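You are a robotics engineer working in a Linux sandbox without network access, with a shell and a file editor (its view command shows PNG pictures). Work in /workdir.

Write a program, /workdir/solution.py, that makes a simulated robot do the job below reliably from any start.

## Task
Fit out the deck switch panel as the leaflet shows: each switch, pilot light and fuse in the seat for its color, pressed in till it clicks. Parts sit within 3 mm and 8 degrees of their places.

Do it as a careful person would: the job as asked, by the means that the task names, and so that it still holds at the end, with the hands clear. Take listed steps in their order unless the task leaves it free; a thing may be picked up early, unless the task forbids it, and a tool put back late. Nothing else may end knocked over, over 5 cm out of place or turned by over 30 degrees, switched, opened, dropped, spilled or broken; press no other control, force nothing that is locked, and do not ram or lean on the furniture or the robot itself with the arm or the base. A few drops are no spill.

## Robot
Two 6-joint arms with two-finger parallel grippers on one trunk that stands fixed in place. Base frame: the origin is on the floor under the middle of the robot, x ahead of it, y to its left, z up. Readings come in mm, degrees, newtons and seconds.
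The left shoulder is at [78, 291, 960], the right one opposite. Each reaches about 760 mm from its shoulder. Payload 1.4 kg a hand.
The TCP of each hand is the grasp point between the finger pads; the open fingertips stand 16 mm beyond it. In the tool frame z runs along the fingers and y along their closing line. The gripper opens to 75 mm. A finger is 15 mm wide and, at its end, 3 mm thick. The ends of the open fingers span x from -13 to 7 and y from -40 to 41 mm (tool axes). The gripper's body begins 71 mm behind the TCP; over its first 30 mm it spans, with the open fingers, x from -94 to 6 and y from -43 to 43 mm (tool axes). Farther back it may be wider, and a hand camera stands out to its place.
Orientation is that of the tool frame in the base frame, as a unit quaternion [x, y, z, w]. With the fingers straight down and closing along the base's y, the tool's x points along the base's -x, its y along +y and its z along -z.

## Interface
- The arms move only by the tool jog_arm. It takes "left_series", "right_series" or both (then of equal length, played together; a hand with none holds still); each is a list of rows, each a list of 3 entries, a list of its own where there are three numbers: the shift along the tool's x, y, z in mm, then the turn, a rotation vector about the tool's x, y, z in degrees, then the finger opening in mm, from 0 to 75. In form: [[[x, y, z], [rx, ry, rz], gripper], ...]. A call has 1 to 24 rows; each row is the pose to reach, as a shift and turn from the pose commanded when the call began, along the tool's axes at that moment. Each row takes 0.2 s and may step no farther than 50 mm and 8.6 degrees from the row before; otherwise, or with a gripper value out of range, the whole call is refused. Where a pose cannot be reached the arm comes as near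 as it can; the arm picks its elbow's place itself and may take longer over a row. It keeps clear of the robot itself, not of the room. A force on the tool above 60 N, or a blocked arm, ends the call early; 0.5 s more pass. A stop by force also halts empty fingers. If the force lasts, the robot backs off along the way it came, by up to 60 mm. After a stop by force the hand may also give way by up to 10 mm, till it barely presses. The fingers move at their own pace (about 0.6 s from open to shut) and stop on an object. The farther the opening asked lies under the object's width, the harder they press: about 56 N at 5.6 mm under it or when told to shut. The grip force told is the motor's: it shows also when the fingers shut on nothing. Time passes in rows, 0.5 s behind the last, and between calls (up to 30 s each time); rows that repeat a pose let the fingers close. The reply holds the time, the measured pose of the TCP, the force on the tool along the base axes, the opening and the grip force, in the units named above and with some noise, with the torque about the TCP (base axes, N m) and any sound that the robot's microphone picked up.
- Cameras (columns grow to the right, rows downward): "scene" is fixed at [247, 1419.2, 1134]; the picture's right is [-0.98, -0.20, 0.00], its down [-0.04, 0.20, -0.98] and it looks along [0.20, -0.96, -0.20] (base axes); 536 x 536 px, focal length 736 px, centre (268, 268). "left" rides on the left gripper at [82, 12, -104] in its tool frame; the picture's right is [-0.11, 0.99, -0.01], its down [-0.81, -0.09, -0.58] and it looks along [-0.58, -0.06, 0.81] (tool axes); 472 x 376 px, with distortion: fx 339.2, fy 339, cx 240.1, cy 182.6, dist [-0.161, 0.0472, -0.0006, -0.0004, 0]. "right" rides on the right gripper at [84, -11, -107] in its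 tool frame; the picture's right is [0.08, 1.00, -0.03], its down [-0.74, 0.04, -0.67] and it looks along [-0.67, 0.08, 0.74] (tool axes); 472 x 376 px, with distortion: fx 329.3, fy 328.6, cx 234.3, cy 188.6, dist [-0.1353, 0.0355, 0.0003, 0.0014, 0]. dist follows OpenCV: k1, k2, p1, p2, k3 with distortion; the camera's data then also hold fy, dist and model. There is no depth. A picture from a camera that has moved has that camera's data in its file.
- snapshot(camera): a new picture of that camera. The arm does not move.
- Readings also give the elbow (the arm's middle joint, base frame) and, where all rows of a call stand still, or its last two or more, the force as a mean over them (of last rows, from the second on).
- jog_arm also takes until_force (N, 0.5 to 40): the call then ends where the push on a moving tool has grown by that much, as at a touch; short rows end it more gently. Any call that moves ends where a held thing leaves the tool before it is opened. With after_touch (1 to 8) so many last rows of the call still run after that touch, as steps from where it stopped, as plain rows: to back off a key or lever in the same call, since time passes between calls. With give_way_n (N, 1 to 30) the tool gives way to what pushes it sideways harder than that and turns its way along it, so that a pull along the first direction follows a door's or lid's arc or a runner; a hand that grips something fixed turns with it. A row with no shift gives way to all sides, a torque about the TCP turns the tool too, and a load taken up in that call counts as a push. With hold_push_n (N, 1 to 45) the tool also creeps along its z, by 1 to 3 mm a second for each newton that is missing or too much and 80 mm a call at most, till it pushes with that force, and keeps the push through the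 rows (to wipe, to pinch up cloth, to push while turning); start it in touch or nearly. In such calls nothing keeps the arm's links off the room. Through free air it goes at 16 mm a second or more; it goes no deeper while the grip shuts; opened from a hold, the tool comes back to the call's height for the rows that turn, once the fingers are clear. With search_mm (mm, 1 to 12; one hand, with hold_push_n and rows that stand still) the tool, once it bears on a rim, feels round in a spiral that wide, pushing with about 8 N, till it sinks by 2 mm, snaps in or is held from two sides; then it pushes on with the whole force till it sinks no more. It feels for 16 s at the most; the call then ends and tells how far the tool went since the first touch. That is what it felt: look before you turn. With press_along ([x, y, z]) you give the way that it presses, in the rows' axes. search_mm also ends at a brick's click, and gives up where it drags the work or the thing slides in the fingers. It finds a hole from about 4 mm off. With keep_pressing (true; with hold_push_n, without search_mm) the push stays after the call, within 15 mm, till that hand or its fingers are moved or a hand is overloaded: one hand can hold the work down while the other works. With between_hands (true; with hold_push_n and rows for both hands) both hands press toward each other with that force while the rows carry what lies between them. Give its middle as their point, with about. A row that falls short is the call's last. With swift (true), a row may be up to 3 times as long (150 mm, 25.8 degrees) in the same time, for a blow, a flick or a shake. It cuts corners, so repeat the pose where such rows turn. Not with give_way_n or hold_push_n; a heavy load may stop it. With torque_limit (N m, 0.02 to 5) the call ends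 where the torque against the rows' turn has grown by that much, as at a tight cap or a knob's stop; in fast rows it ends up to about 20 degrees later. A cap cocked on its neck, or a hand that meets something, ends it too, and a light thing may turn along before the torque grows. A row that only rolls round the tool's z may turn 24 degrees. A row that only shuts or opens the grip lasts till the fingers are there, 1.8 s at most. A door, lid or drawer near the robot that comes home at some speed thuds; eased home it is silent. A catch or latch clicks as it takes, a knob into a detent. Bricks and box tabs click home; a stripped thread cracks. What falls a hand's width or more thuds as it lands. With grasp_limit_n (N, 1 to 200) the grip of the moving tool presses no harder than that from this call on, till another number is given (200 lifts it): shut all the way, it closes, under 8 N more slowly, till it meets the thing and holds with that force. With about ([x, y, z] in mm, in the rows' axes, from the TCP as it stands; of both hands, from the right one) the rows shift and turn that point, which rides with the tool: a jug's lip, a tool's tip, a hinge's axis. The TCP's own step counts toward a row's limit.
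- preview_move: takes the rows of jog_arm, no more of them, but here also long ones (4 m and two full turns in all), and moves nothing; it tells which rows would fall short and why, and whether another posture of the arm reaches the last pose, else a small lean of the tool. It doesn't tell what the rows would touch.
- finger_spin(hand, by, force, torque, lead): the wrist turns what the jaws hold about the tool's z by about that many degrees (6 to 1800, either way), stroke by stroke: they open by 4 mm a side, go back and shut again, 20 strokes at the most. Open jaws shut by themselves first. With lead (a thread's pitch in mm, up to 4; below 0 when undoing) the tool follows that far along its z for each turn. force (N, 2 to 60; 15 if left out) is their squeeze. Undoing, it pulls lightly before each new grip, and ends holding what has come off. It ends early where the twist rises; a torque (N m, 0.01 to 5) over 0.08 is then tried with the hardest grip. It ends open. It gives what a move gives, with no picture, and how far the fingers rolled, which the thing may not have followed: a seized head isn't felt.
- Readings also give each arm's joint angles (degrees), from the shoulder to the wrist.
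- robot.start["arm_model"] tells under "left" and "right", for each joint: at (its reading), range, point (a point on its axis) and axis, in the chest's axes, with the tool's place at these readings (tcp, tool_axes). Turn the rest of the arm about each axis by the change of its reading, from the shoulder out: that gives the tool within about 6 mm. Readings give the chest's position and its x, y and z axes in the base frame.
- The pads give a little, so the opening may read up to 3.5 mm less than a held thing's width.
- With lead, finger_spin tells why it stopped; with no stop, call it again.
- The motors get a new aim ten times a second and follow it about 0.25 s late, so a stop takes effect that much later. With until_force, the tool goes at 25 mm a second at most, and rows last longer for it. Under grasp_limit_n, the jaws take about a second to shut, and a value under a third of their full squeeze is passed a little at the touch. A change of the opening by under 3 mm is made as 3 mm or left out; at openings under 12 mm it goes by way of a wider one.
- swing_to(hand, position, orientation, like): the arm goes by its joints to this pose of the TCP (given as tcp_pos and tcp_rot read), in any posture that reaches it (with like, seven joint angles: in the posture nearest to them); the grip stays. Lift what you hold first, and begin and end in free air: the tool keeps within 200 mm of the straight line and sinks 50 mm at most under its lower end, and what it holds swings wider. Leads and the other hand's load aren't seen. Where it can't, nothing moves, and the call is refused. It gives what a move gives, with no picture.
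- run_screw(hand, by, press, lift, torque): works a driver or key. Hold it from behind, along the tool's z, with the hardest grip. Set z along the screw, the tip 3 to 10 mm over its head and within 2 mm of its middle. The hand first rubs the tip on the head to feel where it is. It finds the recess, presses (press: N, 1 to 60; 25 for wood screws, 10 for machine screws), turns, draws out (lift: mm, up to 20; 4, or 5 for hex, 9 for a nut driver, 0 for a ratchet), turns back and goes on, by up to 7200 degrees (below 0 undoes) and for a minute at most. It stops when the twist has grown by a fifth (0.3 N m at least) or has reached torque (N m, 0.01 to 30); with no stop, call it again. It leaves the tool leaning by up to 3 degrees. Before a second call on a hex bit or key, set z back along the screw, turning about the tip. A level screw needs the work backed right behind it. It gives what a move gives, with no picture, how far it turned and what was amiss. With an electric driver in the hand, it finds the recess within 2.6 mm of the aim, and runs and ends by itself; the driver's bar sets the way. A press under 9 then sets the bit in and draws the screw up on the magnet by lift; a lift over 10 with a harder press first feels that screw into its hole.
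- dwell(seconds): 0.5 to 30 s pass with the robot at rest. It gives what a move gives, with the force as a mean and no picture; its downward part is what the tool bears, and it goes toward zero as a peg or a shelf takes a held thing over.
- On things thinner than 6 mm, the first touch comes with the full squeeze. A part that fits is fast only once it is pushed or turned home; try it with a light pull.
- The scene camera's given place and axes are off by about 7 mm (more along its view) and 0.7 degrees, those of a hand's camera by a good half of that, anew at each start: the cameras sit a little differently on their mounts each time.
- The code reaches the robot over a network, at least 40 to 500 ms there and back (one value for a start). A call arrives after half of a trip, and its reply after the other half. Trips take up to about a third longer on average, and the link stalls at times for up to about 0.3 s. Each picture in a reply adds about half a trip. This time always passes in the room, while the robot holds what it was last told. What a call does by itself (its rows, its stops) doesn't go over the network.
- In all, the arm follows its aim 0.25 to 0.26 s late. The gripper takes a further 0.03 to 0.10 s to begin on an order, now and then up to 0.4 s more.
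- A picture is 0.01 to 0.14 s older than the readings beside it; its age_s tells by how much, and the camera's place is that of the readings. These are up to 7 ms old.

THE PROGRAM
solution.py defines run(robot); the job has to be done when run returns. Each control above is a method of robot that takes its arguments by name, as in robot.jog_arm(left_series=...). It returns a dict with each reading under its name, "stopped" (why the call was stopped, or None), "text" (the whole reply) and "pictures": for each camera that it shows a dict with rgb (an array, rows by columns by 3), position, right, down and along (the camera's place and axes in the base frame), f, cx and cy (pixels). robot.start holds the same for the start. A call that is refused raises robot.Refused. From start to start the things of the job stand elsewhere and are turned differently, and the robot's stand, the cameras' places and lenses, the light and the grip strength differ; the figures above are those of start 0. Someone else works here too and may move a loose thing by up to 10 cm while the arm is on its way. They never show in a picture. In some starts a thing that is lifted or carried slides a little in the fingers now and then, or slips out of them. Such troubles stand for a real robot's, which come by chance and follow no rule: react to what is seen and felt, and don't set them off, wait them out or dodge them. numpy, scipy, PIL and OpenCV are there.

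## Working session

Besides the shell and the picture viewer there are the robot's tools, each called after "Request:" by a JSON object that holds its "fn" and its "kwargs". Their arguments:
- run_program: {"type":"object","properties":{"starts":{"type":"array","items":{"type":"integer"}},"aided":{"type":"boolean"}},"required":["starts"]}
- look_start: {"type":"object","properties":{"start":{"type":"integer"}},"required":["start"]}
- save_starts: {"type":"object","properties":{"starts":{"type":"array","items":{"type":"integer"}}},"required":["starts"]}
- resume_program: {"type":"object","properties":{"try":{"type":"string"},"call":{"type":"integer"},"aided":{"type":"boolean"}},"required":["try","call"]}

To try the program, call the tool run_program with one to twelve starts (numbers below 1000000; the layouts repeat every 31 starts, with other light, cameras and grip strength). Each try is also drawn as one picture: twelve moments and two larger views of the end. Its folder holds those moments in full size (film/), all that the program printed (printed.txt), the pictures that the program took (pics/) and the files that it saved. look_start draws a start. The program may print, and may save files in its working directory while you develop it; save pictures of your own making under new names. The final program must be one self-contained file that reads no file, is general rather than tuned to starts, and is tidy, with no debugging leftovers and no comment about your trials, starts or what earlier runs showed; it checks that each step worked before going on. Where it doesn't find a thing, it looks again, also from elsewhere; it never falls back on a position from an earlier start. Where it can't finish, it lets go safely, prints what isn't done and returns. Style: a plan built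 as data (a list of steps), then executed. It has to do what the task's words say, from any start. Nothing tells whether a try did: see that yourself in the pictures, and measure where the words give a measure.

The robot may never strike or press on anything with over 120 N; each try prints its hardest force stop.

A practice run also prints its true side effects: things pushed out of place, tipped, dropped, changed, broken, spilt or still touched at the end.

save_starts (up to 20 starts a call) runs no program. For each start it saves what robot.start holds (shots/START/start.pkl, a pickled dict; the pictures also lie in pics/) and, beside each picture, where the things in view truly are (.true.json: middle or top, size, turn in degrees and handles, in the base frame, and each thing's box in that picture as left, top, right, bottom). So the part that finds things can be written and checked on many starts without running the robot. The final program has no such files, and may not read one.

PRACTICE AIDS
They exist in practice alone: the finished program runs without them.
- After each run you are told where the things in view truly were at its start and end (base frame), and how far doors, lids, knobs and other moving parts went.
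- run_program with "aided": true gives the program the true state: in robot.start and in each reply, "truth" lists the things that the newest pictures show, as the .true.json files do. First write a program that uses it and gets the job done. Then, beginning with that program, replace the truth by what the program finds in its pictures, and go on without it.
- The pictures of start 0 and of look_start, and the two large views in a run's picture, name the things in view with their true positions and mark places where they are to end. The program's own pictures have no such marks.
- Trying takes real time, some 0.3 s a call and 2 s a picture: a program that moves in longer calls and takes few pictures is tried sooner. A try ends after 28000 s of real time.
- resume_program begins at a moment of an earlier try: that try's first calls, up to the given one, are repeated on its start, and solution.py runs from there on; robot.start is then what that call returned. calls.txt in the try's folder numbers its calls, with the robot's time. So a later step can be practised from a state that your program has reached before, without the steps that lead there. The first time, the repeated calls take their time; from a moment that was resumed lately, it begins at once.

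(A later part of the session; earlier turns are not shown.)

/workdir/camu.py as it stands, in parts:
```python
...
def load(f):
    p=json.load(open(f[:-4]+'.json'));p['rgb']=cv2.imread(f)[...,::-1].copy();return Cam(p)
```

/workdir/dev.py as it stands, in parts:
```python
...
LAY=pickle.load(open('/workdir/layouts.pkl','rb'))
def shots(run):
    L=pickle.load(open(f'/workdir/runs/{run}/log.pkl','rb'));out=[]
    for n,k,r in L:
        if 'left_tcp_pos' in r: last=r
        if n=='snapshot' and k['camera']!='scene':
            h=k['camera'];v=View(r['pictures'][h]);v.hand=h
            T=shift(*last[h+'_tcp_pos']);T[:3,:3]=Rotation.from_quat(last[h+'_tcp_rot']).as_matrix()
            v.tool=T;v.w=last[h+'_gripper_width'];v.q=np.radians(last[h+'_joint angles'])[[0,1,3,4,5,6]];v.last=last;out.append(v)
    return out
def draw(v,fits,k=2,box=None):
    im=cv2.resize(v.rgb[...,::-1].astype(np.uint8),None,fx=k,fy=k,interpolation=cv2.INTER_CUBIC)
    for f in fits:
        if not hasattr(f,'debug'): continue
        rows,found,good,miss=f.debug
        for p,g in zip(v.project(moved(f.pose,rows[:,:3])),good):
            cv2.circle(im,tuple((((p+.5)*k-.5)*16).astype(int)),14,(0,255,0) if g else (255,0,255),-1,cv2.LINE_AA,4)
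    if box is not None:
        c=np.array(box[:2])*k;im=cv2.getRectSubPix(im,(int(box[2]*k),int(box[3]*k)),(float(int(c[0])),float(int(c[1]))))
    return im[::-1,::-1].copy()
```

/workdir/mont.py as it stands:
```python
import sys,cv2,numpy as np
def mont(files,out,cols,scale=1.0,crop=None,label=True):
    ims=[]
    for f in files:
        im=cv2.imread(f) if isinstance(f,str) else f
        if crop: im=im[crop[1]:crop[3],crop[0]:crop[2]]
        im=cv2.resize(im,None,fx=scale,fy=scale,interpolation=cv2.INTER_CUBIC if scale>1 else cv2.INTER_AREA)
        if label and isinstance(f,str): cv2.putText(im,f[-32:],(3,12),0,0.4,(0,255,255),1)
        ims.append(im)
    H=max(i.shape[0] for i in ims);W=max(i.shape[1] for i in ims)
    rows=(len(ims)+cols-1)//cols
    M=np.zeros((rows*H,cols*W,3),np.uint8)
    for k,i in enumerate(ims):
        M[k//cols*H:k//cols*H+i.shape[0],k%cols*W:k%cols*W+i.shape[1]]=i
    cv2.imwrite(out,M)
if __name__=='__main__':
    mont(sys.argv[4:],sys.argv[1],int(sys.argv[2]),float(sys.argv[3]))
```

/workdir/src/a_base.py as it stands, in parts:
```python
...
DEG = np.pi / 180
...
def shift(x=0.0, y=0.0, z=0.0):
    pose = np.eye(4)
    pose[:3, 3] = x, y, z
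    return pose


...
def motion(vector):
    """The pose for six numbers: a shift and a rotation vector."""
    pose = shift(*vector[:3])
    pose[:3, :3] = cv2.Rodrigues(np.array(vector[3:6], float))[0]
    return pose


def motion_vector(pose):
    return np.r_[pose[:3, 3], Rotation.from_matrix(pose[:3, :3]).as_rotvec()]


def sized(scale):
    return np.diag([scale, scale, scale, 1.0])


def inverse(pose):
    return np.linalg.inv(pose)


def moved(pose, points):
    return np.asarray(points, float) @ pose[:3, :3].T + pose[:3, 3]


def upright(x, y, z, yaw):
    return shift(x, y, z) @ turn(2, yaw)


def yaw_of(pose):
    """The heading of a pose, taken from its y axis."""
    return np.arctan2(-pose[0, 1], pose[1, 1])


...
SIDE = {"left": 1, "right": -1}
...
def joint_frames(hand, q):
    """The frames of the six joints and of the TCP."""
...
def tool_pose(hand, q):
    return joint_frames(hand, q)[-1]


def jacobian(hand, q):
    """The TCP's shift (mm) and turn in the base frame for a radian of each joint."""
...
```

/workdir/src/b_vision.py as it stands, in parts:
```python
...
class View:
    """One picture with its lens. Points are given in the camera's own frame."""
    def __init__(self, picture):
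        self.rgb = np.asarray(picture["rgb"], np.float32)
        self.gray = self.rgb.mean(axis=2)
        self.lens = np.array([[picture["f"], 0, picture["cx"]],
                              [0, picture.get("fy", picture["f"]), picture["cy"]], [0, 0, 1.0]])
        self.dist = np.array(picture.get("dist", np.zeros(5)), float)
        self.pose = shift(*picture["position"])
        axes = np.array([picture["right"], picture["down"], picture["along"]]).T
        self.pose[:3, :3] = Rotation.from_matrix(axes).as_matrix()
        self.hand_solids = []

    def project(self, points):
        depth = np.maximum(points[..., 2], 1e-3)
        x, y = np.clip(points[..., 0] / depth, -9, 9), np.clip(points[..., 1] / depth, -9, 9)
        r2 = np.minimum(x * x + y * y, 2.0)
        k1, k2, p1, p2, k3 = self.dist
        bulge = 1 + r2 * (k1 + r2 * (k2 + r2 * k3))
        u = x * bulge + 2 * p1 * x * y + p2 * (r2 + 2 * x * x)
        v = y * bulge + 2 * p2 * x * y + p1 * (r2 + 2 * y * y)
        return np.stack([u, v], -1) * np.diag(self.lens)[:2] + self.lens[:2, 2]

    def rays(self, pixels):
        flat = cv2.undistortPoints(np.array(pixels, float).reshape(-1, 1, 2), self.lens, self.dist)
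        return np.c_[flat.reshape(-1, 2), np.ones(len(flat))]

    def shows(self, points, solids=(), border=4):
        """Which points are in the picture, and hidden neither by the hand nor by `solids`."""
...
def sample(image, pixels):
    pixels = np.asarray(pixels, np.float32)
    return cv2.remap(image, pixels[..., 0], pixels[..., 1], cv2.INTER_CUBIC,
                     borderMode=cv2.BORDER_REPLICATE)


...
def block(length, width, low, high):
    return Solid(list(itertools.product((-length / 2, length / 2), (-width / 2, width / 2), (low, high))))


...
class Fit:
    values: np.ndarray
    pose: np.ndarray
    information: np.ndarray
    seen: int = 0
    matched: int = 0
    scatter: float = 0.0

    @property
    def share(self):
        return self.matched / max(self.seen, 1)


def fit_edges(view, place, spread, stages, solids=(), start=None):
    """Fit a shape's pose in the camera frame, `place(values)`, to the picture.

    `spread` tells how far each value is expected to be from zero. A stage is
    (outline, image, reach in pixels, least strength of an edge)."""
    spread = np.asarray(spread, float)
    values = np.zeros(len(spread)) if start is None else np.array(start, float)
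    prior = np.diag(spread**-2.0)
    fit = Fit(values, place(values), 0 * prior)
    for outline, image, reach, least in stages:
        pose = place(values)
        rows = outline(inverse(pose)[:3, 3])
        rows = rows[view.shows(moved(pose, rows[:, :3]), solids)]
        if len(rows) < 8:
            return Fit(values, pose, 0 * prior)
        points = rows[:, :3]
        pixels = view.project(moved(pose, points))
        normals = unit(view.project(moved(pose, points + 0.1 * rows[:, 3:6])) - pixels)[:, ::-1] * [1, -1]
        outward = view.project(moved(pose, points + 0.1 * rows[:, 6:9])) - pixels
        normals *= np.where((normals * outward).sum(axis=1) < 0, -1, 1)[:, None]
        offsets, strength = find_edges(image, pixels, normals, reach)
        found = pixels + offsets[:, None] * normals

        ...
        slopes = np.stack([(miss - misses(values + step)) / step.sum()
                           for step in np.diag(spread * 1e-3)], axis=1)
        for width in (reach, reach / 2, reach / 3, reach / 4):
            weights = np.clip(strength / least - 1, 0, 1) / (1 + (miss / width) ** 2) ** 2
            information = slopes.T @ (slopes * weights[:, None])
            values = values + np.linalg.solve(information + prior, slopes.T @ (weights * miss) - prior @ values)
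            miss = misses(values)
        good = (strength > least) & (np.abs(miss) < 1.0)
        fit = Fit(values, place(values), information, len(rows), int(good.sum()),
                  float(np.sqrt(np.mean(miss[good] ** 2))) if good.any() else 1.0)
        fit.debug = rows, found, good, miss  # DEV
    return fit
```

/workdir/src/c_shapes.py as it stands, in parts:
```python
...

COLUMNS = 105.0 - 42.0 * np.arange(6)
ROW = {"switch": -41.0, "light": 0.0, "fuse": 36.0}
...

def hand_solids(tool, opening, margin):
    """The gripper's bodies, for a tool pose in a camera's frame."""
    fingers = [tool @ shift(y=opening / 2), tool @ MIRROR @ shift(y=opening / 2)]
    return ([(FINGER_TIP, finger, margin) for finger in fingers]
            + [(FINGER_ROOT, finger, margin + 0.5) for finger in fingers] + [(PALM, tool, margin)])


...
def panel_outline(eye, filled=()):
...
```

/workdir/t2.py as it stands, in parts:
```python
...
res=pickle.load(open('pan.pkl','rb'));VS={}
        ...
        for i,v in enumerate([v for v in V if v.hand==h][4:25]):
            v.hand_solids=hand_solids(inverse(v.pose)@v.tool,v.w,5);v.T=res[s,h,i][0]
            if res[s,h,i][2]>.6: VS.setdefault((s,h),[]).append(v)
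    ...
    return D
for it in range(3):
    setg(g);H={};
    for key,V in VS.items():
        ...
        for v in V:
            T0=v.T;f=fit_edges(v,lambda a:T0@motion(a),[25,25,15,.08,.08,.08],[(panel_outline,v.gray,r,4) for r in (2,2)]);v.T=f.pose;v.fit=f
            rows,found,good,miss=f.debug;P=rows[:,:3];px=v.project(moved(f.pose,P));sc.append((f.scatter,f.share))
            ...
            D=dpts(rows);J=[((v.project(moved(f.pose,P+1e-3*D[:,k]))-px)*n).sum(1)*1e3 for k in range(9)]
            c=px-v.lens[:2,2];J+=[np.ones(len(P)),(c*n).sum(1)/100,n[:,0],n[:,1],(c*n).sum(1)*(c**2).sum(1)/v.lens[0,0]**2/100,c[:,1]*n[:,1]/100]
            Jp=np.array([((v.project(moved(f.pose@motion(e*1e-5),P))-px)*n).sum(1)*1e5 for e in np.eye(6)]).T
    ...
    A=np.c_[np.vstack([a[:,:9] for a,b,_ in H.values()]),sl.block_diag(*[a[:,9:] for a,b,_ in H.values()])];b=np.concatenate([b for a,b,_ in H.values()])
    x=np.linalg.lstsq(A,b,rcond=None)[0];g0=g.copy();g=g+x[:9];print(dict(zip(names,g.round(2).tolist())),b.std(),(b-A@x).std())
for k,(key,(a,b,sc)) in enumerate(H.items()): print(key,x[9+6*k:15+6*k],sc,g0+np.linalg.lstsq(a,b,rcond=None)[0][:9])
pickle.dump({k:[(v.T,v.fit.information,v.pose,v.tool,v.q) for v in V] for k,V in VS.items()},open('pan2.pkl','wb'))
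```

```bash
cd /workdir; python3 - <<'E'
s=open('t2.py').read()
s=s.replace("v.T=res[s,h,i][0]","v.T=res[s,h,i][0];v.gray=((v.rgb/255)**2.2*255).mean(2)").replace("(panel_outline,v.gray,r,4)","(panel_outline,v.gray,r,2)")
s=s.replace("(b-A@x).std())","""(b-A@x).std())
    if it>0:
      for k,V in enumerate(VS.values()):
        e=x[9+6*k:15+6*k]
        for v in V:
            if it==1: v.l0=v.lens.copy()
            v.lens[0,0]*=1+e[1]/100;v.lens[1,1]*=1+(e[1]+e[5])/100;v.lens[:2,2]+=e[2:4];v.dist[0]+=e[4]/100""").replace('range(3):\n    setg','range(5):\n    setg').replace("print(key,x[9+6*k:15+6*k],sc,","print(key,x[9+6*k].round(2),(VS[key][0].lens-VS[key][0].l0)[[0,1,0,1],[0,1,2,2]],sc,")
open('t2.py','w').write(s)
E
python3 t2.py
cat > t3.py <<'E'
exec(open('dev.py').read())
D=pickle.load(open('pan2.pkl','rb'))
def grav(h,q):
    F=joint_frames(h,q);ms=[(1,1.5,(0,0,132)),(2,1.,(-55,0,122)),(3,.45,(0,0,55)),(4,.4,(0,0,5)),(5,.7,(0,0,90))]
    t=np.zeros(6);J=jacobian(h,q)[3:].T
    for j,m,c in ms:
        p=moved(F[j],c)
        for i in range(j+1): t[i]+=np.cross(p-F[i][:3,3],[0,0,-9.81e-3*m])@J[i]
    return t
for s in(3,5,9,14):
  sc=LAY[s]['sc']*.95
  for mode in (0,1,2):
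    def model(x,h,q,tool,pose,g):
        a=x[5:30] if h=='left' else x[30:]
        dq=a[:6]+(np.r_[0,a[12:16],0]*g if mode>0 else 0)+(np.r_[0,0,0,a[16:19]]*np.tanh(g/.05) if mode>1 else 0)
        return tool_pose(h,q+dq)@inverse(tool_pose(h,q))@pose@motion(a[6:12])
    O=[(h,T,I,pose,tool,q,grav(h,q)) for h in('left','right') for T,I,pose,tool,q in D[s,h]]
    sig=np.r_[[100,100,100,1,.3],([2*DEG]*6+[3]*3+[.4*DEG]*3+[.005,.005,.02,.02]+[.5*DEG]*3+[1]*6)*2]
    def E(x):
        P=upright(*(np.array(LAY[s]['panel'][:2])+x[:2]),LAY[s]['zt']+x[2],x[3]);o=[]
        for h,T,I,pose,tool,q,g in O:
            C=T@sized(1/sc);C[:3,3]*=1+x[4];C=P@inverse(C);K=inverse(pose)@tool
            M=model(x,h,q,tool,pose,g)@K;C=C@K
            o.append(np.r_[C[:3,3]-M[:3,3],motion_vector(C@inverse(M))[3:]/DEG])
        return np.array(o)
    r=least_squares(lambda x:np.r_[(E(x)/[1,1,1,.25,.25,.25]).ravel(),x/sig],np.zeros(55),loss='soft_l1',x_scale=sig,max_nfev=12)
    e=E(r.x);print(s,mode,'scale %.3f (parts %.3f) h %.1f'%(sc*(1+r.x[4]),LAY[s]['sc'],r.x[2]),1.48*np.median(np.abs(e),0),np.abs(e).max(0))
  for a in(r.x[5:30],r.x[30:]): print('   ',a[:6]/DEG,a[6:9],a[9:12]/DEG,a[12:16]/DEG,a[16:19]/DEG)
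E
python3 t3.py
```

```text
{'swx': -41.16, 'fux': 35.71, 'swL': 29.54, 'swW': 19.01, 'lD': 9.63, 'ch': 0.79, 'hL': 12.45, 'hW': 32.26, 'hH': 4.47} 0.16917530761958466 0.11251242023222696
{'swx': -41.2, 'fux': 35.65, 'swL': 29.62, 'swW': 19.0, 'lD': 9.63, 'ch': 0.8, 'hL': 12.63, 'hW': 32.24, 'hH': 4.37} 0.12894453518611493 0.1238032143322497
{'swx': -41.22, 'fux': 35.63, 'swL': 29.63, 'swW': 18.99, 'lD': 9.63, 'ch': 0.8, 'hL': 12.66, 'hW': 32.23, 'hH': 4.34} 0.12437147599966816 0.1251678274868542
{'swx': -41.22, 'fux': 35.63, 'swL': 29.64, 'swW': 18.99, 'lD': 9.63, 'ch': 0.8, 'hL': 12.67, 'hW': 32.23, 'hH': 4.33} 0.12405421689437139 0.125390188560489
{'swx': -41.22, 'fux': 35.63, 'swL': 29.64, 'swW': 18.99, 'lD': 9.63, 'ch': 0.8, 'hL': 12.67, 'hW': 32.22, 'hH': 4.33} 0.12397382921380021 0.12543232605645646
(3, 'left') 0.03 [ 0.88  0.71 -0.51  0.91] [0.19 0.97] [-41.23  35.59  29.61  18.95   9.62   0.89  12.7   32.23   4.28]
(3, 'right') 0.01 [ 1.73  6.31 -1.53  1.63] [0.18 0.97] [-41.19  35.62  29.62  18.98   9.65   0.84  12.73  32.26   4.37]
(5, 'left') 0.06 [ 0.55 -0.27 -0.7   1.03] [0.22 0.96] [-41.25  35.64  29.69  19.01   9.65   0.81  12.66  32.2    4.34]
(5, 'right') 0.03 [ 1.47  4.21 -1.24  0.86] [0.19 0.98] [-41.21  35.62  29.64  19.01   9.65   0.79  12.71  32.26   4.35]
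(9, 'left') 0.03 [ 1.13  2.23 -0.51  0.36] [0.19 0.98] [-41.22  35.64  29.63  18.98   9.62   0.83  12.7   32.22   4.35]
(9, 'right') 0.06 [-0.36 -3.95 -1.68  1.03] [0.25 0.96] [-41.22  35.63  29.55  18.96   9.56   0.73  12.66  32.19   4.24]
(14, 'left') 0.04 [ 0.45 -0.04 -0.8   0.56] [0.21 0.98] [-41.22  35.65  29.7   18.99   9.67   0.82  12.66  32.24   4.36]
(14, 'right') 0.05 [-0.59 -5.4  -0.42  1.39] [0.28 0.94] [-41.2   35.58  29.6   19.03   9.6    0.7   12.62  32.19   4.3 ]
3 0 scale 1.131 (parts 1.146) h 53.1 [2.42 3.13 1.57 1.33 1.2  1.25] [ 6.9  44.21  2.88  1.32  1.6   1.21]
3 1 scale 1.146 (parts 1.146) h 49.9 [2.12 2.07 1.84 0.91 1.29 1.13] [ 7.86 45.57  3.1   1.19  1.63  1.08]
3 2 scale 1.146 (parts 1.146) h 49.9 [2.12 2.06 1.84 0.91 1.29 1.13] [ 7.85 45.58  3.09  1.19  1.64  1.08]
    [ 0.09  0.17  0.11  0.05  0.02 -0.08] [-0.03 -0.02  0.02] [ 0. -0.  0.] [ 0.04  0.01  0.01 -0.  ] [ 0. -0.  0.]
    [ 0.12  0.05  0.06  0.03  0.05 -0.12] [ 0.   -0.02 -0.01] [-0.  0. -0.] [ 0.01  0.01  0.01 -0.  ] [ 0. -0.  0.]
5 0 scale 1.035 (parts 1.011) h 45.1 [2.94 2.19 2.63 2.64 1.42 0.37] [ 5.26 49.25  3.56  2.92  1.78  0.58]
5 1 scale 1.031 (parts 1.011) h 43.6 [3.91 2.21 2.85 3.01 1.4  0.38] [ 5.98 49.55  4.42  3.02  1.64  0.69]
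5 2 scale 1.031 (parts 1.011) h 43.6 [3.96 2.2  2.85 3.01 1.4  0.38] [ 5.98 49.5   4.4   3.01  1.65  0.7 ]
    [-0.43  0.2   0.11  0.23  0.29 -0.07] [0.05 0.09 0.11] [0.01 0.01 0.01] [ 0.04  0.01  0.04 -0.01] [ 0.01 -0.01 -0.  ]
    [ 0.25  0.    0.06 -0.11 -0.16  0.1 ] [-0.02 -0.1  -0.12] [-0.01  0.    0.01] [ 0.    0.01 -0.02  0.01] [-0.01  0.01  0.  ]
9 0 scale 1.092 (parts 1.067) h 52.0 [1.75 2.28 1.66 0.61 1.81 0.35] [ 5.68 48.12  4.57  1.37  2.19  0.55]
9 1 scale 1.091 (parts 1.067) h 56.0 [1.93 2.76 1.66 0.4  1.07 0.44] [ 6.06 48.3   6.85  1.75  1.75  0.6 ]
9 2 scale 1.091 (parts 1.067) h 56.0 [1.9  2.76 1.66 0.41 1.07 0.45] [ 6.05 48.12  6.82  1.75  1.75  0.61]
    [ 0.9  -0.38 -0.27 -0.44 -0.45 -0.21] [-0.04 -0.14 -0.21] [-0.01 -0.02 -0.  ] [-0.07 -0.03 -0.06  0.03] [-0.02  0.02 -0.  ]
    [ 0.17 -0.09 -0.36 -0.36  0.37 -0.72] [-0.05  0.07  0.22] [-0.01  0.01 -0.03] [-0.01 -0.04 -0.09 -0.01] [-0.02 -0.01  0.  ]
14 0 scale 1.179 (parts 1.135) h 48.7 [1.76 1.   1.2  2.   0.76 1.03] [3.64 3.   4.33 3.72 2.22 1.52]
14 1 scale 1.178 (parts 1.135) h 50.4 [1.78 1.27 1.2  1.93 0.47 0.98] [3.8  3.12 3.97 3.82 2.   1.41]
14 2 scale 1.178 (parts 1.135) h 50.4 [1.79 1.27 1.18 1.93 0.46 0.98] [3.8  3.13 3.95 3.82 2.   1.41]
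    [ 0.31 -0.08 -0.14 -0.28 -0.27 -0.16] [-0.   -0.07  0.  ] [-0.01 -0.01 -0.  ] [-0.01 -0.01 -0.04 -0.  ] [-0.02 -0.   -0.  ]
    [ 0.18 -0.08 -0.06 -0.05  0.25 -0.48] [0.02 0.04 0.02] [-0.    0.01 -0.02] [-0.02 -0.01 -0.01 -0.  ] [-0.   -0.01  0.  ]
```

```bash
cd /workdir; python3 - <<'E'
s=open('t3.py').read()
s=s.replace("""    r=least_squares(lambda x:np.r_[(E(x)/[1,1,1,.25,.25,.25]).ravel(),x/sig],np.zeros(55),loss='soft_l1',x_scale=sig,max_nfev=12)
""","""    x=np.zeros(55);x[2]=45;W=np.array([.5,.5,.5,.15,.15,.15])
    for it in range(5):
        e=E(x);w=(1/(1+(np.abs(e[:,:3]).max(1)/(20,10,5,3,3)[it])**2))[:,None]/W
        J=np.array([((E(x+d*1e-3)-e)*w).ravel()*1e3 for d in np.diag(sig)]).T
        x=x-sig*np.linalg.solve(J.T@J+np.eye(55),J.T@(e*w).ravel()+x/sig)
    class r: pass
    r.x=x
""").replace("e=E(r.x);","e=E(r.x);e=e[np.abs(e).max(1)<20];")
open('t3.py','w').write(s)
s=open('t2.py').read()
s=s.replace("c[:,1]*n[:,1]/100]","c[:,1]*n[:,1]/100,c[:,1]*n[:,0]/100,(c**2).sum(1)*n[:,0]/1e4,(c**2).sum(1)*n[:,1]/1e4]").replace("9+6*k:15+6*k","9+9*k:18+9*k").replace("x[9+6*k].round(2)","x[9+9*k:18+9*k]").replace('pan2.pkl','/tmp/x.pkl').replace(",g0+np.linalg.lstsq(a,b,rcond=None)[0][:9]","")
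open('t2b.py','w').write(s)
E
python3 t3.py & python3 t2b.py | tail -9; wait
```

```text
{'swx': -41.23, 'fux': 35.62, 'swL': 29.68, 'swW': 19.01, 'lD': 9.65, 'ch': 0.85, 'hL': 12.67, 'hW': 32.23, 'hH': 4.32} 0.15032610653963413 0.1474864981572518
(3, 'left') [ 0.03  0.01  0.06  0.23 -0.01 -0.08  0.07 -0.    0.02] [ 0.63  1.31 -0.84 -0.68] [0.19 0.97]
(3, 'right') [ 0.    0.01  0.37  1.66  0.05 -0.75  0.3   0.04  0.01] [ 0.2   2.98  2.18 -3.39] [0.49 0.36]
(5, 'left') [ 0.06  0.01  0.    0.18 -0.01 -0.06 -0.19 -0.01  0.01] [ 0.18 -0.2  -0.33  0.09] [0.22 0.96]
(5, 'right') [ 0.02  0.2   0.85  2.06 -0.01 -0.45 -0.57  0.01 -0.  ] [ 1.65  4.75  0.94 -0.88] [0.33 0.66]
(9, 'left') [ 0.02 -0.01  0.27  1.34  0.04 -0.57 -0.18 -0.01 -0.01] [-0.32  0.19  0.29 -3.48] [0.4  0.44]
(9, 'right') [ 0.05 -0.04  2.1   0.25 -0.03  0.28 -0.79  0.   -0.01] [-0.01 -2.92  1.87  3.41] [0.36 0.59]
(14, 'left') [ 0.04  0.01 -0.06  0.14 -0.   -0.03 -0.02 -0.01  0.03] [-0.16  0.34 -0.9  -2.06] [0.22 0.98]
(14, 'right') [-0.03  0.06  1.51 -0.19 -0.03 -0.05 -0.23  0.01  0.02] [ 0.39 -7.8   3.82 10.18] [0.48 0.22]
3 0 scale 1.198 (parts 1.146) h 43.5 [0.35 0.4  0.3  0.07 0.1  0.04] [1.21 1.29 0.69 0.17 0.25 0.21]
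3 1 scale 1.197 (parts 1.146) h 45.8 [0.34 0.36 0.28 0.06 0.06 0.05] [1.08 1.23 0.75 0.13 0.16 0.19]
3 2 scale 1.197 (parts 1.146) h 46.0 [0.35 0.37 0.28 0.06 0.07 0.06] [1.   1.31 0.75 0.14 0.18 0.18]
    [-0.27 -0.64  1.27  0.24  0.51 -0.36] [-3.91 -1.76 -5.26] [-0.23 -0.37 -0.12] [ 0.05 -0.06  0.27  0.24] [ 0.05 -0.02  0.  ]
    [ 0.93 -0.61  0.41 -0.6   0.74 -1.46] [-1.44 -5.86 -6.53] [-0.39 -0.21 -0.15] [ 0.04 -0.01  0.42 -0.06] [-0.04  0.09  0.  ]
5 0 scale 1.074 (parts 1.011) h 38.8 [0.48 0.52 0.58 0.11 0.11 0.12] [2.32 2.56 1.27 0.21 0.3  0.38]
5 1 scale 1.071 (parts 1.011) h 45.2 [0.43 0.55 0.39 0.08 0.08 0.1 ] [2.02 2.36 0.83 0.16 0.3  0.39]
5 2 scale 1.071 (parts 1.011) h 44.6 [0.39 0.53 0.39 0.09 0.07 0.08] [2.   2.27 0.83 0.15 0.28 0.38]
    [-1.13 -0.06 -0.62  3.18  1.74 -0.13] [-1.42  2.8  -3.67] [-0.06  0.42  0.38] [ 0.05 -0.03  0.28  0.09] [0.3  0.09 0.  ]
    [ 1.11 -2.15  2.32 -1.72 -1.33  0.26] [-3.06 -3.15 -7.07] [-0.4  -0.21  0.01] [ 0.13 -0.31  0.59  0.65] [-0.11  0.09  0.  ]
9 0 scale 1.129 (parts 1.067) h 38.3 [0.49 0.48 0.57 0.09 0.13 0.15] [2.2  1.72 1.84 0.26 0.31 0.29]
9 1 scale 1.127 (parts 1.067) h 43.4 [0.45 0.41 0.54 0.08 0.06 0.13] [2.46 1.77 1.26 0.22 0.26 0.29]
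9 2 scale 1.126 (parts 1.067) h 43.4 [0.45 0.44 0.55 0.07 0.06 0.12] [2.44 1.82 1.27 0.2  0.25 0.29]
    [ 0.38 -0.98  0.86 -2.85  0.08  0.5 ] [-0.36 -3.57 -6.83] [-0.13  0.08  0.06] [ 0.09 -0.14  0.53  0.16] [0.01 0.08 0.  ]
    [-0.43 -0.07 -0.82 -1.71 -0.23 -3.53] [0.3  0.52 1.04] [ 0.03 -0.11 -0.29] [ 0.03  0.22 -0.29  0.41] [-0.11  0.14  0.  ]
14 0 scale 1.196 (parts 1.135) h 42.5 [0.37 0.49 0.68 0.09 0.11 0.13] [0.68 1.05 1.77 0.29 0.36 0.28]
14 1 scale 1.193 (parts 1.135) h 47.5 [0.34 0.42 0.54 0.08 0.06 0.12] [0.69 1.16 1.87 0.23 0.25 0.28]
14 2 scale 1.193 (parts 1.135) h 47.6 [0.37 0.38 0.55 0.08 0.06 0.13] [0.67 1.14 1.87 0.24 0.25 0.28]
    [ 0.19 -1.17  1.14 -1.54 -1.14  0.56] [-0.61 -1.49 -2.59] [-0.23  0.01  0.02] [ 0.08 -0.1   0.18 -0.29] [-0.03  0.07  0.  ]
    [-0.1  -0.08  0.71  0.09  0.97 -3.54] [ 2.57  6.15 -3.56] [-0.11 -0.19 -0.49] [ 0.04 -0.07 -0.25 -0.23] [0.01 0.04 0.  ]
```

```bash
cd /workdir; python3 - <<'E'
s=open('src/c_shapes.py').read()
a=s.index('COLUMNS =');b=s.index('\n\ndef hand_solids')
s=s[:a]+'''PITCH = 47.0
COLUMNS = PITCH * (2.5 - np.arange(6))
ROW = {"fuse": 39.87, "light": 0.0, "switch": -46.13}
PANEL_FRONT, PANEL_BACK, PANEL_HALF, PANEL_HEIGHT = -85.0, 73.0, 154.0, 44.0
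SWITCH_HOLE, LIGHT_HOLE, CHAMFER = (33.2, 21.3), 10.8, 0.9
HOLDER = block(14.2, 36.1, 0.0, 4.9)
'''+s[b:]
open('src/c_shapes.py','w').write(s)
s=open('src/b_vision.py').read()
s=s.replace('''        self.gray = self.rgb.mean(axis=2)
''','''        self.light = 255 * (self.rgb / 255) ** 2.2
        self.gray = self.light.mean(axis=2)
        self.soft = cv2.GaussianBlur(np.log(self.rgb.mean(axis=2) + 20), (0, 0), 1.0)
''')
s=s.replace('''        self.lens = np.array([[picture["f"], 0, picture["cx"]],
                              [0, picture.get("fy", picture["f"]), picture["cy"]], [0, 0, 1.0]])
        self.dist = np.array(picture.get("dist", np.zeros(5)), float)
''','''        self.lens = np.r_[picture["f"], picture.get("fy", picture["f"]), picture["cx"], picture["cy"],
                          picture.get("dist", np.zeros(5))]
''').replace("k1, k2, p1, p2, k3 = self.dist","k1, k2, p1, p2, k3 = self.lens[4:]").replace("np.diag(self.lens)[:2] + self.lens[:2, 2]","self.lens[:2] + self.lens[2:4]")
s=s.replace('''        flat = cv2.undistortPoints(np.array(pixels, float).reshape(-1, 1, 2), self.lens, self.dist)
''','''        bent = (np.array(pixels, float).reshape(-1, 1, 2) - self.lens[2:4]) / self.lens[:2]
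        flat = cv2.undistortPoints(bent, np.eye(3), self.lens[4:])
''')
s=s.replace('''    information: np.ndarray
    seen: int = 0
    matched: int = 0
    scatter: float = 0.0
''','''    seen: int = 0
    points: np.ndarray = None
    pixels: np.ndarray = None
    normals: np.ndarray = None

    @property
    def matched(self):
        return 0 if self.points is None else len(self.points)
''').replace("Fit(values, place(values), 0 * prior)","Fit(values, place(values))").replace("Fit(values, pose, 0 * prior)","Fit(values, pose)")
a=s.index("        fit = Fit(values, place(values), information");b=s.index("        fit.debug")
s=s[:a]+"        fit = Fit(values, place(values), len(rows), points[good], found[good], normals[good])\n"+s[b:]
open('src/b_vision.py','w').write(s)
E
cat > src/d_calib.py <<'E'
# ---------------------------------------------------------------------------
# Finding the panel, and learning from it where the hands truly are
# ---------------------------------------------------------------------------

def level_plan(view, image, xs, ys, height):
    """The image laid out on a level plane, and where that plane is in sight."""
    grid = np.stack(np.broadcast_arrays(xs[:, None], ys[None, :], height), axis=-1)
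    points = moved(inverse(view.pose), grid)
    return sample(image, view.project(points)), view.shows(points)


def panel_pattern(yaw, scale, cell):
    """The empty panel from above: positive on its face, negative on its seats."""
    x, y = np.meshgrid(np.arange(-100, 101, cell), np.arange(-172, 173, cell), indexing="ij")
    x, y = (x * np.cos(yaw) + y * np.sin(yaw)) / scale, (y * np.cos(yaw) - x * np.sin(yaw)) / scale
    across = np.abs(y[..., None] - COLUMNS).min(axis=-1)
    dark = (((np.abs(x - ROW["switch"]) < SWITCH_HOLE[0] / 2) & (across < SWITCH_HOLE[1] / 2))
            | (np.hypot(x, across) < LIGHT_HOLE / 2) | ((np.abs(x - ROW["fuse"] - 2) < 9) & (across < 18)))
    face = (x > PANEL_FRONT) & (x < PANEL_BACK) & (np.abs(y) < PANEL_HALF) & ~dark
    return (face / face.sum() - dark / dark.sum()).astype(np.float32)


def fit_panel(view, panel, reaches, spread=(25, 25, 20, 0.08, 0.08, 0.08), filled=(), solids=()):
    """Fit the panel's empty seats, starting from `panel`, its scaled pose in the room."""
    start = inverse(view.pose) @ panel

    def outline(eye):
        return panel_outline(eye, filled)

    stages = [(outline, view.soft, reach, 0.03) if reach > 3 else (outline, view.gray, reach, 1.5)
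              for reach in reaches]
    return fit_edges(view, lambda values: start @ motion(values), spread, stages, solids)


def search_panel(view, height):
    """The best fit of the panel anywhere in the picture, and how many of its columns it rests on."""
    cell = 4.0
    xs, ys = np.arange(300, 820, cell), np.arange(-400, 560, cell)
    plan, seen = level_plan(view, view.soft, xs, ys, height)
    plan = np.where(seen, plan - cv2.morphologyEx(plan * seen, cv2.MORPH_CLOSE, np.ones((9, 9))), 0)
    guesses = []
    for yaw, scale in itertools.product(DEG * np.arange(-28, 29, 4), (0.85, 0.92, 1.0, 1.08, 1.17)):
        match = cv2.filter2D(plan.astype(np.float32), -1, panel_pattern(yaw, scale, cell),
                             borderType=cv2.BORDER_CONSTANT)
        i, j = np.unravel_index(match.argmax(), match.shape)
        guesses.append((match[i, j], upright(xs[i], ys[j], height, yaw) @ sized(scale)))
    guesses.sort(key=lambda guess: -guess[0])

    def merit(fit):
        return fit.matched - 0.5 * fit.seen

    best = max((fit_panel(view, pose, (14, 10, 6, 4, 2)) for _, pose in guesses[:4]), key=merit)
    best = max((fit_panel(view, view.pose @ best.pose @ shift(y=PITCH * step), (4, 2, 2))
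                for step in range(-3, 4)), key=merit)
    if best.matched < 80 or best.share < 0.7:
        return None, 0
    columns = np.abs(best.points[:, 1:2] - COLUMNS).argmin(axis=1)
    return best, int((np.bincount(columns, minlength=6) >= 12).sum())


def wrist_load(hand, q):
    """How hard the hand's weight pulls on each joint, as a share of the most it can."""
    slopes = jacobian(hand, q)
    centre = tool_pose(hand, q)[:3, :3] @ [-44.0, 0.0, -100.0]
    sinking = -(slopes[2] + np.cross(slopes[3:].T, centre)[:, 2])
    return sinking / [1, 600, 400, 140, 70, 1]


class HandModel:
    """What the readings leave out: joint offsets, sag, and the errors of the camera's data."""

    SPREAD = np.r_[[2 * DEG] * 6, [0.3 * DEG] * 4, [3.5] * 3, [0.4 * DEG] * 3, 3, 3, 2, 2, 0.004]

    def __init__(self, hand, values=None):
        self.hand = hand
        self.values = np.zeros(len(self.SPREAD)) if values is None else values
        self.mount = motion(self.values[10:16])
        self.lens = np.r_[self.values[16:], np.zeros(4)]

    def joint_errors(self, load):
        return self.values[:6] + np.r_[0, self.values[6:10], 0] * load

    def correction(self, q, load=None):
        """The motion that takes the hand from where it is read to where it is."""
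        load = wrist_load(self.hand, q) if load is None else load
        return tool_pose(self.hand, q + self.joint_errors(load)) @ inverse(tool_pose(self.hand, q))


class Sighting:
    """What one picture of the panel tells about the camera's pose and lens."""

    def __init__(self, hand, view, fit):
        self.hand, self.q, self.read_pose = hand, view.q, view.read_pose
        self.load = wrist_load(hand, view.q)
        self.lens = (view.lens - view.read_lens)[:5]
        scale = np.linalg.norm(fit.pose[:3, 0])
        self.pose = sized(1 / scale) @ fit.pose

        def misses(change):
            points = moved(self.pose @ motion(change), fit.points)
            pixels = view.project(points, view.lens + np.r_[change[6:], np.zeros(4)])
            return ((fit.pixels - pixels) * fit.normals).sum(axis=1) / 0.5

        miss = misses(np.zeros(11))
        basis, slopes = np.linalg.qr(np.stack([(miss - misses(step)) * 1e5 for step in np.eye(11) * 1e-5], axis=1))
        play = slopes[:, :6] * ([0.4] * 3 + [0.1 * DEG] * 3)
        whiten = inverse(np.linalg.cholesky(np.eye(11) + play @ play.T))
        self.slopes, self.wanted = whiten @ slopes, whiten @ basis.T @ miss

    def misfit(self, model, panel):
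        camera = model.correction(self.q, self.load) @ self.read_pose @ model.mount
        expected = sized(1 / panel[4]) @ inverse(camera) @ upright(*panel[:4]) @ sized(panel[4])
        change = np.r_[motion_vector(inverse(self.pose) @ expected), model.lens[:5] - self.lens]
        return self.slopes @ change - self.wanted


def calibrate(sightings, models, panel, rounds=2):
    """The hand models and the panel (x, y, z, yaw, scale) that best explain the sightings."""
    size = len(HandModel.SPREAD)
    places = {hand: np.r_[0:5, 5 + size * n:5 + size * (n + 1)] for n, hand in enumerate(models)}
    values = np.concatenate([panel] + [model.values for model in models.values()])
    spread = np.r_[200, 200, 30, 1, 0.08, np.tile(HandModel.SPREAD, len(models))]
    centre = np.r_[panel[:4], 1.0, np.zeros(len(values) - 5)]
    for round_number in range(rounds):
        information, pull = np.eye(len(values)), (centre - values) / spread
        for hand, place in places.items():
            trials = values[place] + np.vstack([np.zeros(len(place)), np.diag(spread[place] * 1e-4)])
            trials = [(HandModel(hand, trial[5:]), trial[:5]) for trial in trials]
            for sighting in (s for s in sightings if s.hand == hand):
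                misfits = np.array([sighting.misfit(*trial) for trial in trials])
                slopes = (misfits[1:] - misfits[0]) * 1e4
                weight = 1 / (1 + (misfits[0] ** 2).sum() / 100) if round_number > 1 else 1.0
                information[np.ix_(place, place)] += weight * slopes @ slopes.T
                pull[place] -= weight * slopes @ misfits[0]
        values = values + spread * np.linalg.solve(information, pull)
    return {hand: HandModel(hand, values[place][5:]) for hand, place in places.items()}, values[:5]


def hand_view(picture, q, tool, opening, model, margin=2.0):
    """A hand camera's picture, with its pose and lens set right by the hand's model."""
    view = View(picture)
    view.q, view.read_pose, view.read_lens = q, view.pose, view.lens
    correction = model.correction(q)
    view.tool = correction @ tool
    view.pose = correction @ view.read_pose @ model.mount
    view.lens = view.read_lens + model.lens
    view.hand_solids = hand_solids(inverse(view.pose) @ view.tool, opening, margin)
    return view


E
sed -i 's/    def project(self, points):/    def project(self, points, lens=None):\n        lens = self.lens if lens is None else lens/; s/k1, k2, p1, p2, k3 = self.lens\[4:\]/k1, k2, p1, p2, k3 = lens[4:]/; s/-1) \* self.lens\[:2\] + self.lens\[2:4\]/-1) * lens[:2] + lens[2:4]/' src/b_vision.py
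sed -i 's/Rotation.from_matrix(pose\[:3, :3\]).as_rotvec()\]/Rotation.from_matrix(pose[:3, :3]).as_rotvec()]/' src/a_base.py
python3 - <<'E'
s=open('/workdir/dev.py').read()
a=s.index('def shots');b=s.index('def draw')
s=s[:a]+'''def shots(run):
    L=pickle.load(open(f'/workdir/runs/{run}/log.pkl','rb'));out=[]
    for n,k,r in L:
        if 'left_tcp_pos' in r: last=r
        if n=='snapshot' and k['camera']!='scene':
            h=k['camera'];T=shift(*last[h+'_tcp_pos']);T[:3,:3]=Rotation.from_quat(last[h+'_tcp_rot']).as_matrix()
            out.append((h,(r['pictures'][h],np.radians(last[h+'_joint angles'])[[0,1,3,4,5,6]],T,last[h+'_gripper_width'])))
    return out
'''+s[b:]
open('/workdir/dev.py','w').write(s)
E
cat > t4.py <<'E'
exec(open('dev.py').read())
CAL={}
for s in (3,5,9,14):
    S=shots(f'006_start{s}');models={h:HandModel(h) for h in SIDE};sg=[];panel=None;t=time.time()
    for h in SIDE:
        n=0
        for a in [a for hh,a in S if hh==h][4:25]:
            v=hand_view(*a,models[h],5 if n<4 else 3)
            if n==0:
                f,c=search_panel(v,786 if panel is None else panel[2])
                if c<6: print('   search',c);continue
                if panel is None: P=v.pose@f.pose;panel=np.r_[P[:3,3],yaw_of(P),np.linalg.norm(P[:3,0])]
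            else:
                f=fit_panel(v,upright(*panel[:4])@sized(panel[4]),(14,10,6,4,2,2))
                if f.share<.75 or f.matched<80: print('   bad',n,f.share,f.seen);continue
            sg.append(Sighting(h,v,f));n+=1
            if n<=9: models,panel=calibrate(sg,models,panel)
            if n in(2,3,5,10,14,18): print(s,h,n,'pred err',f.values[:3],f.values[3:]/DEG,'%.2f'%f.share,panel)
    models,panel=calibrate(sg,models,panel,4);CAL[s]=({h:m.values for h,m in models.items()},panel)
    print(s,panel,'sc ratio %.3f'%(panel[4]/LAY[s]['sc']),'H %.1f'%((panel[2]-LAY[s]['zt'])/panel[4]),'chi',np.percentile([np.linalg.norm(x.misfit(models[x.hand],panel)) for x in sg],[50,100]),'%.0fs'%(time.time()-t))
    for m in models.values(): a=m.values;print('    ',a[:10]/DEG,a[10:13],a[13:16]/DEG,a[16:20],a[20].round(4))
pickle.dump(CAL,open('cal.pkl','wb'))
E
python3 t4.py | awk 'NR<16 || !/pred/'
```

```text
3 left 2 pred err [-1.06 -0.36 -1.73] [0.11 0.27 0.1 ] 0.98 [557.24  69.26 793.6   -0.02   1.03]
3 left 3 pred err [ 1.52  3.98 -1.05] [-0.6   0.53 -0.13] 0.99 [560.26  66.11 783.88  -0.04   1.07]
3 left 5 pred err [-0.33 -0.49  0.72] [-0.05  0.12 -0.03] 0.96 [560.35  65.29 782.22  -0.04   1.07]
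3 left 10 pred err [-0.76 -0.89 -0.11] [-0.04  0.09 -0.2 ] 0.94 [560.82  64.5  781.95  -0.04   1.07]
3 left 14 pred err [ 0.31  0.58 -0.45] [ 0.08 -0.01 -0.09] 0.99 [560.82  64.5  781.95  -0.04   1.07]
3 left 18 pred err [-0.53 -0.6  -0.27] [-0.02  0.1  -0.05] 0.96 [560.82  64.5  781.95  -0.04   1.07]
3 right 2 pred err [-0.99  2.2  -1.51] [ 0.17  0.28 -0.06] 0.98 [564.66  73.53 785.12  -0.03   1.07]
3 right 3 pred err [-0.44  0.17 -0.53] [-0.01 -0.16 -0.04] 0.97 [564.    72.05 785.26  -0.03   1.07]
3 right 5 pred err [-0.77  0.48  1.08] [ 0.07 -0.04  0.04] 0.98 [563.5   70.84 785.4   -0.03   1.07]
3 right 10 pred err [-0.5   0.12  0.44] [0.08 0.01 0.03] 0.97 [561.9   66.95 785.27  -0.04   1.07]
3 right 14 pred err [-0.61  0.15 -0.04] [ 0.05 -0.05  0.04] 0.99 [561.9   66.95 785.27  -0.04   1.07]
3 right 18 pred err [-0.31  0.38  0.29] [ 0.01 -0.02  0.06] 0.97 [561.9   66.95 785.27  -0.04   1.07]
3 [562.11  66.65 784.52  -0.04   1.07] sc ratio 0.936 H 40.6 chi [2.29 4.64] 5s
     [-0.27 -0.08  0.73  0.13  0.52 -0.44  0.35  0.11  0.29  0.2 ] [-4.15 -2.12 -5.38] [-0.21 -0.39 -0.16] [ 0.68  0.54 -0.55  0.66] -0.0005
     [ 0.84 -0.13  0.36 -0.82  0.85 -1.49  0.39  0.11  0.13  0.08] [-1.37 -4.03 -7.23] [-0.19 -0.1  -0.12] [ 1.13  1.83 -1.14  1.78] 0.0
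5 [549.37  70.81 785.13   0.02   0.96] sc ratio 0.950 H 42.8 chi [ 2.97 11.35] 5s
     [-1.25  0.52 -0.9   3.11  1.77 -0.21  0.47  0.15  0.31  0.19] [-1.4   1.46 -3.87] [0.15 0.35 0.33] [ 0.26  0.7  -0.45 -0.35] -0.0002
     [ 1.01 -0.68  0.82 -2.12 -1.39  0.19  0.89 -0.36 -0.    0.39] [-3.18 -1.22 -8.09] [-0.13 -0.15 -0.02] [ 0.89  1.76 -1.13  0.43] 0.0
9 [579.21 102.9  771.06   0.08   1.01] sc ratio 0.947 H 38.6 chi [2.84 7.37] 5s
     [ 0.31  0.06  0.1  -3.32  0.04  0.32  0.63 -0.    0.26  0.12] [-0.5  -3.16 -7.15] [ 0.13 -0.    0.03] [ 0.47  0.64 -0.6  -0.1 ] -0.0002
     [-0.6   0.2   0.14 -2.3  -0.29 -3.55  0.5   0.25 -0.1   0.56] [ 0.43 -2.17  0.53] [ 0.08 -0.13 -0.33] [-0.27 -2.2  -1.88  0.63] 0.0003
   bad 1 0.4906166219839142 373
   search 5
14 [553.73 102.88 779.7    0.05   1.07] sc ratio 0.943 H 40.8 chi [3.07 8.23] 5s
     [ 0.12 -0.21  0.63 -1.98 -1.17  0.51  0.54 -0.04 -0.05 -0.02] [-0.46 -1.77 -2.92] [-0.14  0.06  0.05] [-0.02 -0.65 -0.41  0.31] -0.0007
     [-0.19  0.4   0.37 -0.25  0.95 -3.54  0.34 -0.13 -0.25  0.11] [ 2.42  4.39 -3.85] [-0.18 -0.27 -0.52] [-0.48 -3.87 -1.28  0.88] 0.0015
```

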